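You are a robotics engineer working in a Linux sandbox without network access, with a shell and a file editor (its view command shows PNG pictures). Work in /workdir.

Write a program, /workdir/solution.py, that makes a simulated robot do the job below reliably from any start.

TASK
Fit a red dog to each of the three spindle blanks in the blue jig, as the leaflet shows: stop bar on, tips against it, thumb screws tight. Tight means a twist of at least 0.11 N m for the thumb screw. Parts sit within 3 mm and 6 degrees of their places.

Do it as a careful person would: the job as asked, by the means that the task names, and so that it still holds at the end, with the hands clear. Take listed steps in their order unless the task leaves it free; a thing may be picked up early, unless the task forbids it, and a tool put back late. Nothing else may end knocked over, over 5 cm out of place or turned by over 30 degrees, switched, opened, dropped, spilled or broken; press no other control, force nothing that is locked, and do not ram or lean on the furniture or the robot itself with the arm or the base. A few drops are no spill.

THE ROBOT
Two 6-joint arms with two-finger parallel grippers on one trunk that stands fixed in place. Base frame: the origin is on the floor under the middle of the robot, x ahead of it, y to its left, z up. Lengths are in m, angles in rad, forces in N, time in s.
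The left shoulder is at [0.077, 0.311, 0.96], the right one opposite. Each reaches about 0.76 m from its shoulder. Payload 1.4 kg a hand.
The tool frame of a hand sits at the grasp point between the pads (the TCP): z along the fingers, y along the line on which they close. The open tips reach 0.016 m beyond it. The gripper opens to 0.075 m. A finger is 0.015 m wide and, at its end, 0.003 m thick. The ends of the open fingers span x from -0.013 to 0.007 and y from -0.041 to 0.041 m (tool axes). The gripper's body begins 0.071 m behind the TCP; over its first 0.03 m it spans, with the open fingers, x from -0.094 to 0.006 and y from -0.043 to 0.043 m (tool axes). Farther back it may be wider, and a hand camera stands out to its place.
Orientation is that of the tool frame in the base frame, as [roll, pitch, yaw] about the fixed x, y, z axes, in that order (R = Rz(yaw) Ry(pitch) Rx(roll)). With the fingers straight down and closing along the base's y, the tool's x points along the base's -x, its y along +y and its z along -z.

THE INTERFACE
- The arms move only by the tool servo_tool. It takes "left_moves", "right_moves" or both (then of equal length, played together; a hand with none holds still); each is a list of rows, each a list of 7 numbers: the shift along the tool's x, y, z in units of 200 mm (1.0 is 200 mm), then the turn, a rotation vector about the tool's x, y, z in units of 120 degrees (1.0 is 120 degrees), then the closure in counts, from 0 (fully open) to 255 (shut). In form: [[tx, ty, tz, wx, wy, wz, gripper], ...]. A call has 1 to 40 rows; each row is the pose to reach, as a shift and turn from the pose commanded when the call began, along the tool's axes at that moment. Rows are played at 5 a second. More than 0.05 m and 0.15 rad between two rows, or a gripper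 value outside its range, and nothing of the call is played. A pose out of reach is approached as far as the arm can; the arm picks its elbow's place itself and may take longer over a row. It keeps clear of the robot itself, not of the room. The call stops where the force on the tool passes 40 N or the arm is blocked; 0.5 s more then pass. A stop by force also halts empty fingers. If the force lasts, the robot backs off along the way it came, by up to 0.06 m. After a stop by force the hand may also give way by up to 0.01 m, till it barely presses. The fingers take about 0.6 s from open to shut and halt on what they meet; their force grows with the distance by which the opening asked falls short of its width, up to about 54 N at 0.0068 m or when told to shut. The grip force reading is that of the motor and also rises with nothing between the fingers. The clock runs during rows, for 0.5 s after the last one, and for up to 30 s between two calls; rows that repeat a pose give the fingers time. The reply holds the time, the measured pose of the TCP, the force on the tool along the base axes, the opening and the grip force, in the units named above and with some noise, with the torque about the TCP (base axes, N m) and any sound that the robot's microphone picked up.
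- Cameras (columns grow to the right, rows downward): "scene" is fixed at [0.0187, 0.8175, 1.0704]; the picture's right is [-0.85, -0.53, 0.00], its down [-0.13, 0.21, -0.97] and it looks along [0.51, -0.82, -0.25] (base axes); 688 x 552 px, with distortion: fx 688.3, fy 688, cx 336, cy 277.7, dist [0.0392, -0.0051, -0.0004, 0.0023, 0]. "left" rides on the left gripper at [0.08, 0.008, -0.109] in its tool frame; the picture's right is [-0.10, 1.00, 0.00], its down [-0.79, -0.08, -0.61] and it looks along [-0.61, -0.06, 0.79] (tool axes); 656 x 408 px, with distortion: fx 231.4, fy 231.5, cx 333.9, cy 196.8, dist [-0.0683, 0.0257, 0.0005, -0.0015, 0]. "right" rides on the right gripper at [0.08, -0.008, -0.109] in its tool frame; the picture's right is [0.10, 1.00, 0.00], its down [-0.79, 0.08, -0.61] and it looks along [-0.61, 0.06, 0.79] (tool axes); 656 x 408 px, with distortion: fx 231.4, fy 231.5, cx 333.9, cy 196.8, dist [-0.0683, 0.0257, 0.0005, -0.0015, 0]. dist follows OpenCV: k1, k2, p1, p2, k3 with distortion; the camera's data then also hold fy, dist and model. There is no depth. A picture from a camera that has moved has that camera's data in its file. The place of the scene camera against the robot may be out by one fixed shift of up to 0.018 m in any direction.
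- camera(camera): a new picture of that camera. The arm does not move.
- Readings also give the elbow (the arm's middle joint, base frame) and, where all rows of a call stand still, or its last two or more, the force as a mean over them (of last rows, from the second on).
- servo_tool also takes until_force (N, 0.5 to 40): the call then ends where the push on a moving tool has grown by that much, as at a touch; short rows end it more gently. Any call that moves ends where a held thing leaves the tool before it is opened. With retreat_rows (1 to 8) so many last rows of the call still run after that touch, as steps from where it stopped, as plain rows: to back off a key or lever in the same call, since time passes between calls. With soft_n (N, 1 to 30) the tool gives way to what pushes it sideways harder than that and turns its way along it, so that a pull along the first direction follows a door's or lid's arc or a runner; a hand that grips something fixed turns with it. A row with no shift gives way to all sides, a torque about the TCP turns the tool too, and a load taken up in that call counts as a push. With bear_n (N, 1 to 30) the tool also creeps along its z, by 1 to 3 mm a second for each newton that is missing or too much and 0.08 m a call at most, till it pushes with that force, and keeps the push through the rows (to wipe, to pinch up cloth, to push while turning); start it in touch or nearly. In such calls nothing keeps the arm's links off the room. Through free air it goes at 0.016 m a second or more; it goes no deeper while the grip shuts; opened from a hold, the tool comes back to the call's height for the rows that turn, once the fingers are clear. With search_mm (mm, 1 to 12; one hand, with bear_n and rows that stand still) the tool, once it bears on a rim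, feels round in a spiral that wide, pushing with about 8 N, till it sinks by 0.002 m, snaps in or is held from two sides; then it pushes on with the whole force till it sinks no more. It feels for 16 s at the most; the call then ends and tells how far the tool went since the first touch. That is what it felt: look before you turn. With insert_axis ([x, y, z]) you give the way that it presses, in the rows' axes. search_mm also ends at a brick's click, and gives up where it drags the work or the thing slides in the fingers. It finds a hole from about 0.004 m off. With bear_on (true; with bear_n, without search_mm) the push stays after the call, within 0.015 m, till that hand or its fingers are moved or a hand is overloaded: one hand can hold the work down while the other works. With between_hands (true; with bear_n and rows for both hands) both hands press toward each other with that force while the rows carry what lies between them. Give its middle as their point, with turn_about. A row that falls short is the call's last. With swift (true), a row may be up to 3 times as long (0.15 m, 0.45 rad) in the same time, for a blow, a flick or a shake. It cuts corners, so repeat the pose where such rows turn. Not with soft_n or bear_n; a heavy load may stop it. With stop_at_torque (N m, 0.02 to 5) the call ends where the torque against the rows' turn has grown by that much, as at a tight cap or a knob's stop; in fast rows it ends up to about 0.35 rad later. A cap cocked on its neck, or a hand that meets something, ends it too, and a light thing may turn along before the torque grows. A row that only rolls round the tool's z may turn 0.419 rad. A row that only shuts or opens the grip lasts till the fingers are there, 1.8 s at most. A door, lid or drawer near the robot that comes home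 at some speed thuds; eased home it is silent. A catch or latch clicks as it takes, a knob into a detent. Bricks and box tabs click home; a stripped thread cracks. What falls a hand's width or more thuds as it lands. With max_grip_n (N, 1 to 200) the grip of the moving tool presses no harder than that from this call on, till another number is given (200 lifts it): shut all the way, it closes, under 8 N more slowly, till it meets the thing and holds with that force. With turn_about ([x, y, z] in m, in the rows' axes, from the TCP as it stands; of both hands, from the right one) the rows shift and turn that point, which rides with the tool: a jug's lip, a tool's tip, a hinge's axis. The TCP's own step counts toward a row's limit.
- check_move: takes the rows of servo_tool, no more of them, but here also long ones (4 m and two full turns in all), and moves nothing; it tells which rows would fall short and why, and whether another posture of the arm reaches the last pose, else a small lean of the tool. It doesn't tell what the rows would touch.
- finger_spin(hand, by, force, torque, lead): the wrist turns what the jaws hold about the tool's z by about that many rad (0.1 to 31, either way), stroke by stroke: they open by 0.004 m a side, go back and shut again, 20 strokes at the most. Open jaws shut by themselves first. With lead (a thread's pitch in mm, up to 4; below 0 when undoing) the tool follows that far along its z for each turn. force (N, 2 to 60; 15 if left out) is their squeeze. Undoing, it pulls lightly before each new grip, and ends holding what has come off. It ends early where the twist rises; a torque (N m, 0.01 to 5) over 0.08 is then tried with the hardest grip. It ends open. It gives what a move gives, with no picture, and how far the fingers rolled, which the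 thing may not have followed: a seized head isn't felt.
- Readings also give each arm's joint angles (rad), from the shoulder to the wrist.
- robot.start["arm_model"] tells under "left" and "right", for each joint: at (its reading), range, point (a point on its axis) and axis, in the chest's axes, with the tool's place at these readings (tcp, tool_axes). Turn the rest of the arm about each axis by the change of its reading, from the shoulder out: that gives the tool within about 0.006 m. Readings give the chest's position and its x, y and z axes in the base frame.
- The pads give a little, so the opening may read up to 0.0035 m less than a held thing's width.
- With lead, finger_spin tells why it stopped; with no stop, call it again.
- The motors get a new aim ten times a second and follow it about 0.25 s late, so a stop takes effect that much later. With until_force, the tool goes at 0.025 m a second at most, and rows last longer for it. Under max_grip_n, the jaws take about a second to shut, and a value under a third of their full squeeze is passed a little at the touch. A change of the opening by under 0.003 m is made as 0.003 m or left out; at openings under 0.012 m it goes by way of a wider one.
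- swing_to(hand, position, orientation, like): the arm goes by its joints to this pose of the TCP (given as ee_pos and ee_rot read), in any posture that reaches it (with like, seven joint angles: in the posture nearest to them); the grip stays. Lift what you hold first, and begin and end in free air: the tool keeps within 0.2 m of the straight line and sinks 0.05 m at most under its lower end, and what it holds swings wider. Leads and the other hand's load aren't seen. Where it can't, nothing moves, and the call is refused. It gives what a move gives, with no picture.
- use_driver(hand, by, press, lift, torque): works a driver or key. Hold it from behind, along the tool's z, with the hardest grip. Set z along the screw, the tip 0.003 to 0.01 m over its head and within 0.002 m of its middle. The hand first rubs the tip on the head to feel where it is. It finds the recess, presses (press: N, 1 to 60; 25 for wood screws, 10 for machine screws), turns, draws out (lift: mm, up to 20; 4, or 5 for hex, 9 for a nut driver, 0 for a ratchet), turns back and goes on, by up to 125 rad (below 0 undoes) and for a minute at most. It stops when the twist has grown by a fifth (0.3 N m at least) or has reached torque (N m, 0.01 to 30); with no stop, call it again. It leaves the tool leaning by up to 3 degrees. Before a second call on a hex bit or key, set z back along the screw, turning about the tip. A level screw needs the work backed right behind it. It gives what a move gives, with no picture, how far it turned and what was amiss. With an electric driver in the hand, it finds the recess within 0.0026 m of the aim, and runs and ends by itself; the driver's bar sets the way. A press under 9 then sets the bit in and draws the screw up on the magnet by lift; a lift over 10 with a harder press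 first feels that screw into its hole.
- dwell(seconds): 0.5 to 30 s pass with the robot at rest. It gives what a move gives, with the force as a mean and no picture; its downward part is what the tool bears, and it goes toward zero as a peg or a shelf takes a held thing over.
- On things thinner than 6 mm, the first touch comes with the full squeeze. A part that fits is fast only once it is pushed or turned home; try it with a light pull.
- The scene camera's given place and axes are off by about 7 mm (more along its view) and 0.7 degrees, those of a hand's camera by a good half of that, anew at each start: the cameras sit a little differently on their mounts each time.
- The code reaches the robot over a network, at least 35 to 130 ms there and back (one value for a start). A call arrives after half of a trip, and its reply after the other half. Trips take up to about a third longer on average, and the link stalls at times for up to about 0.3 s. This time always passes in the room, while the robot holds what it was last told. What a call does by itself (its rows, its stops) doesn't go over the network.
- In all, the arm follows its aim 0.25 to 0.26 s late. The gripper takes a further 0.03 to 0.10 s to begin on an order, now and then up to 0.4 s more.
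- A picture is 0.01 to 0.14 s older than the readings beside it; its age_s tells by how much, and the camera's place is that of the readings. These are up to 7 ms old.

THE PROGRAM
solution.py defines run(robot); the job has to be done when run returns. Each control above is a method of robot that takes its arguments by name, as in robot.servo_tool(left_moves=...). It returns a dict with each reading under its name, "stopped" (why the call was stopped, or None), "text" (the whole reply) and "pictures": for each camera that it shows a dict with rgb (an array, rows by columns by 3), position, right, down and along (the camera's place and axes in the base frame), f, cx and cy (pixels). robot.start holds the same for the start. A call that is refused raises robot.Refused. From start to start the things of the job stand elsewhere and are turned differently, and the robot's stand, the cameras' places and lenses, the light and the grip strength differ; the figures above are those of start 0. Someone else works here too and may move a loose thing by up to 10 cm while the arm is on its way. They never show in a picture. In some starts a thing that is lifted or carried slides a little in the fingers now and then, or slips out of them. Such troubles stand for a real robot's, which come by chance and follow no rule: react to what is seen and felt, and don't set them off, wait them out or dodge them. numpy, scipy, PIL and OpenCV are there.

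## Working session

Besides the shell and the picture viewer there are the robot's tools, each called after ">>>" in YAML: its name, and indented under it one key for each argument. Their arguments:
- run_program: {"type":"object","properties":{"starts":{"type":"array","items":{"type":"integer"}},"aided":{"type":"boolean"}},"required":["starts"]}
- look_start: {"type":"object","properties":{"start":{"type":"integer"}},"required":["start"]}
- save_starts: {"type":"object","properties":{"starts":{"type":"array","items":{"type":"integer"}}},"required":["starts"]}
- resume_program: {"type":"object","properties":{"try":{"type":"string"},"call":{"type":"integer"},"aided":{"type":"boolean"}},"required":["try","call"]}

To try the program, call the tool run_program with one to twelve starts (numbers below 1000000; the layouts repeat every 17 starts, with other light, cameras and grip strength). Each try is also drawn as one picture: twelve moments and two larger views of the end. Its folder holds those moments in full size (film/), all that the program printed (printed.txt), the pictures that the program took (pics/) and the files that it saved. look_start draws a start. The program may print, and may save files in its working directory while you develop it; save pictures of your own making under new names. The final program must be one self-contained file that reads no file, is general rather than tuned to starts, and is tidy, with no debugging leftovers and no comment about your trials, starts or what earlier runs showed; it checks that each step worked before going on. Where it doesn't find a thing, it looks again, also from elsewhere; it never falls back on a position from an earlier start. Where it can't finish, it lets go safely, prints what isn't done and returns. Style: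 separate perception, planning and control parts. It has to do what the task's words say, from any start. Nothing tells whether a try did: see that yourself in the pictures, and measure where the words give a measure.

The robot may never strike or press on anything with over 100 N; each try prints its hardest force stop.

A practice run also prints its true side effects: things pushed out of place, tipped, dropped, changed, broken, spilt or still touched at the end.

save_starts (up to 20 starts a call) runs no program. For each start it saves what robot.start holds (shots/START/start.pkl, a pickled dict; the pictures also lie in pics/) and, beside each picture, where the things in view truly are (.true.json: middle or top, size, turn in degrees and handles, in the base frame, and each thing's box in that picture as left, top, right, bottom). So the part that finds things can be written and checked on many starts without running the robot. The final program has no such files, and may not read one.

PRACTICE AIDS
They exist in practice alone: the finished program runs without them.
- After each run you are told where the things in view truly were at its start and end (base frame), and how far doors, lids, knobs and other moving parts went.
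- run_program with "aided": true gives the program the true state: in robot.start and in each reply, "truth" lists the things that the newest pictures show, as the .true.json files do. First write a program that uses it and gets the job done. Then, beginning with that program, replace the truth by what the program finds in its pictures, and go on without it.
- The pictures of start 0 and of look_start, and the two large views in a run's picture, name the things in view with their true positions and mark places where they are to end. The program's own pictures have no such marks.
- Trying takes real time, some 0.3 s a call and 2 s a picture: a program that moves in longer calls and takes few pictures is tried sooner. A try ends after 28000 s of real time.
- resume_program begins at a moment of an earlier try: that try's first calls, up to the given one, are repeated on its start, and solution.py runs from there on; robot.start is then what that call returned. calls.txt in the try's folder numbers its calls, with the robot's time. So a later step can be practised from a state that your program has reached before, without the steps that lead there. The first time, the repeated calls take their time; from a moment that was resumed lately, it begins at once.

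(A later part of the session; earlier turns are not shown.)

View /tmp/ends052.png

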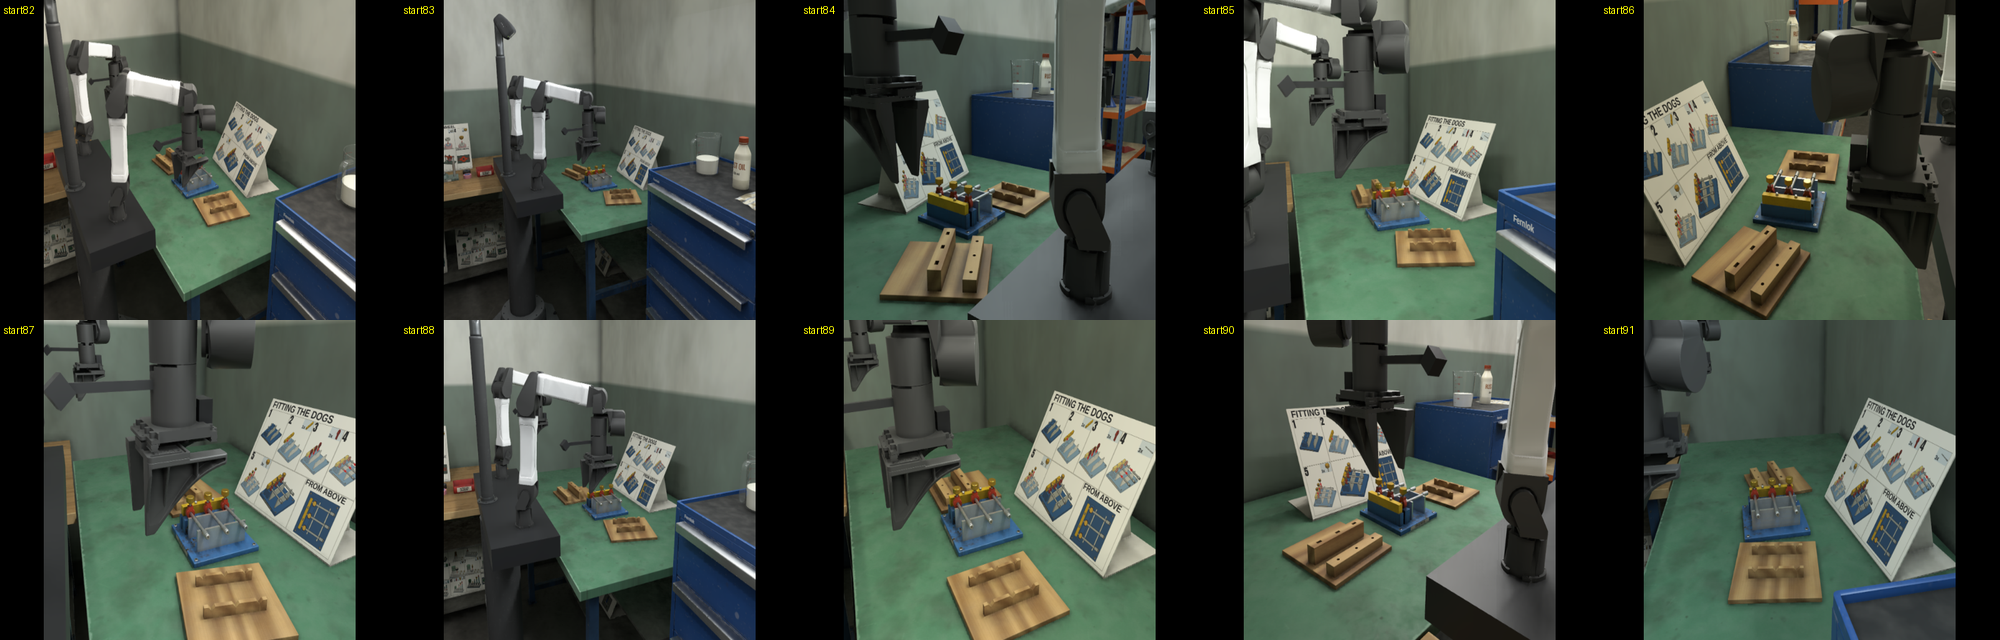

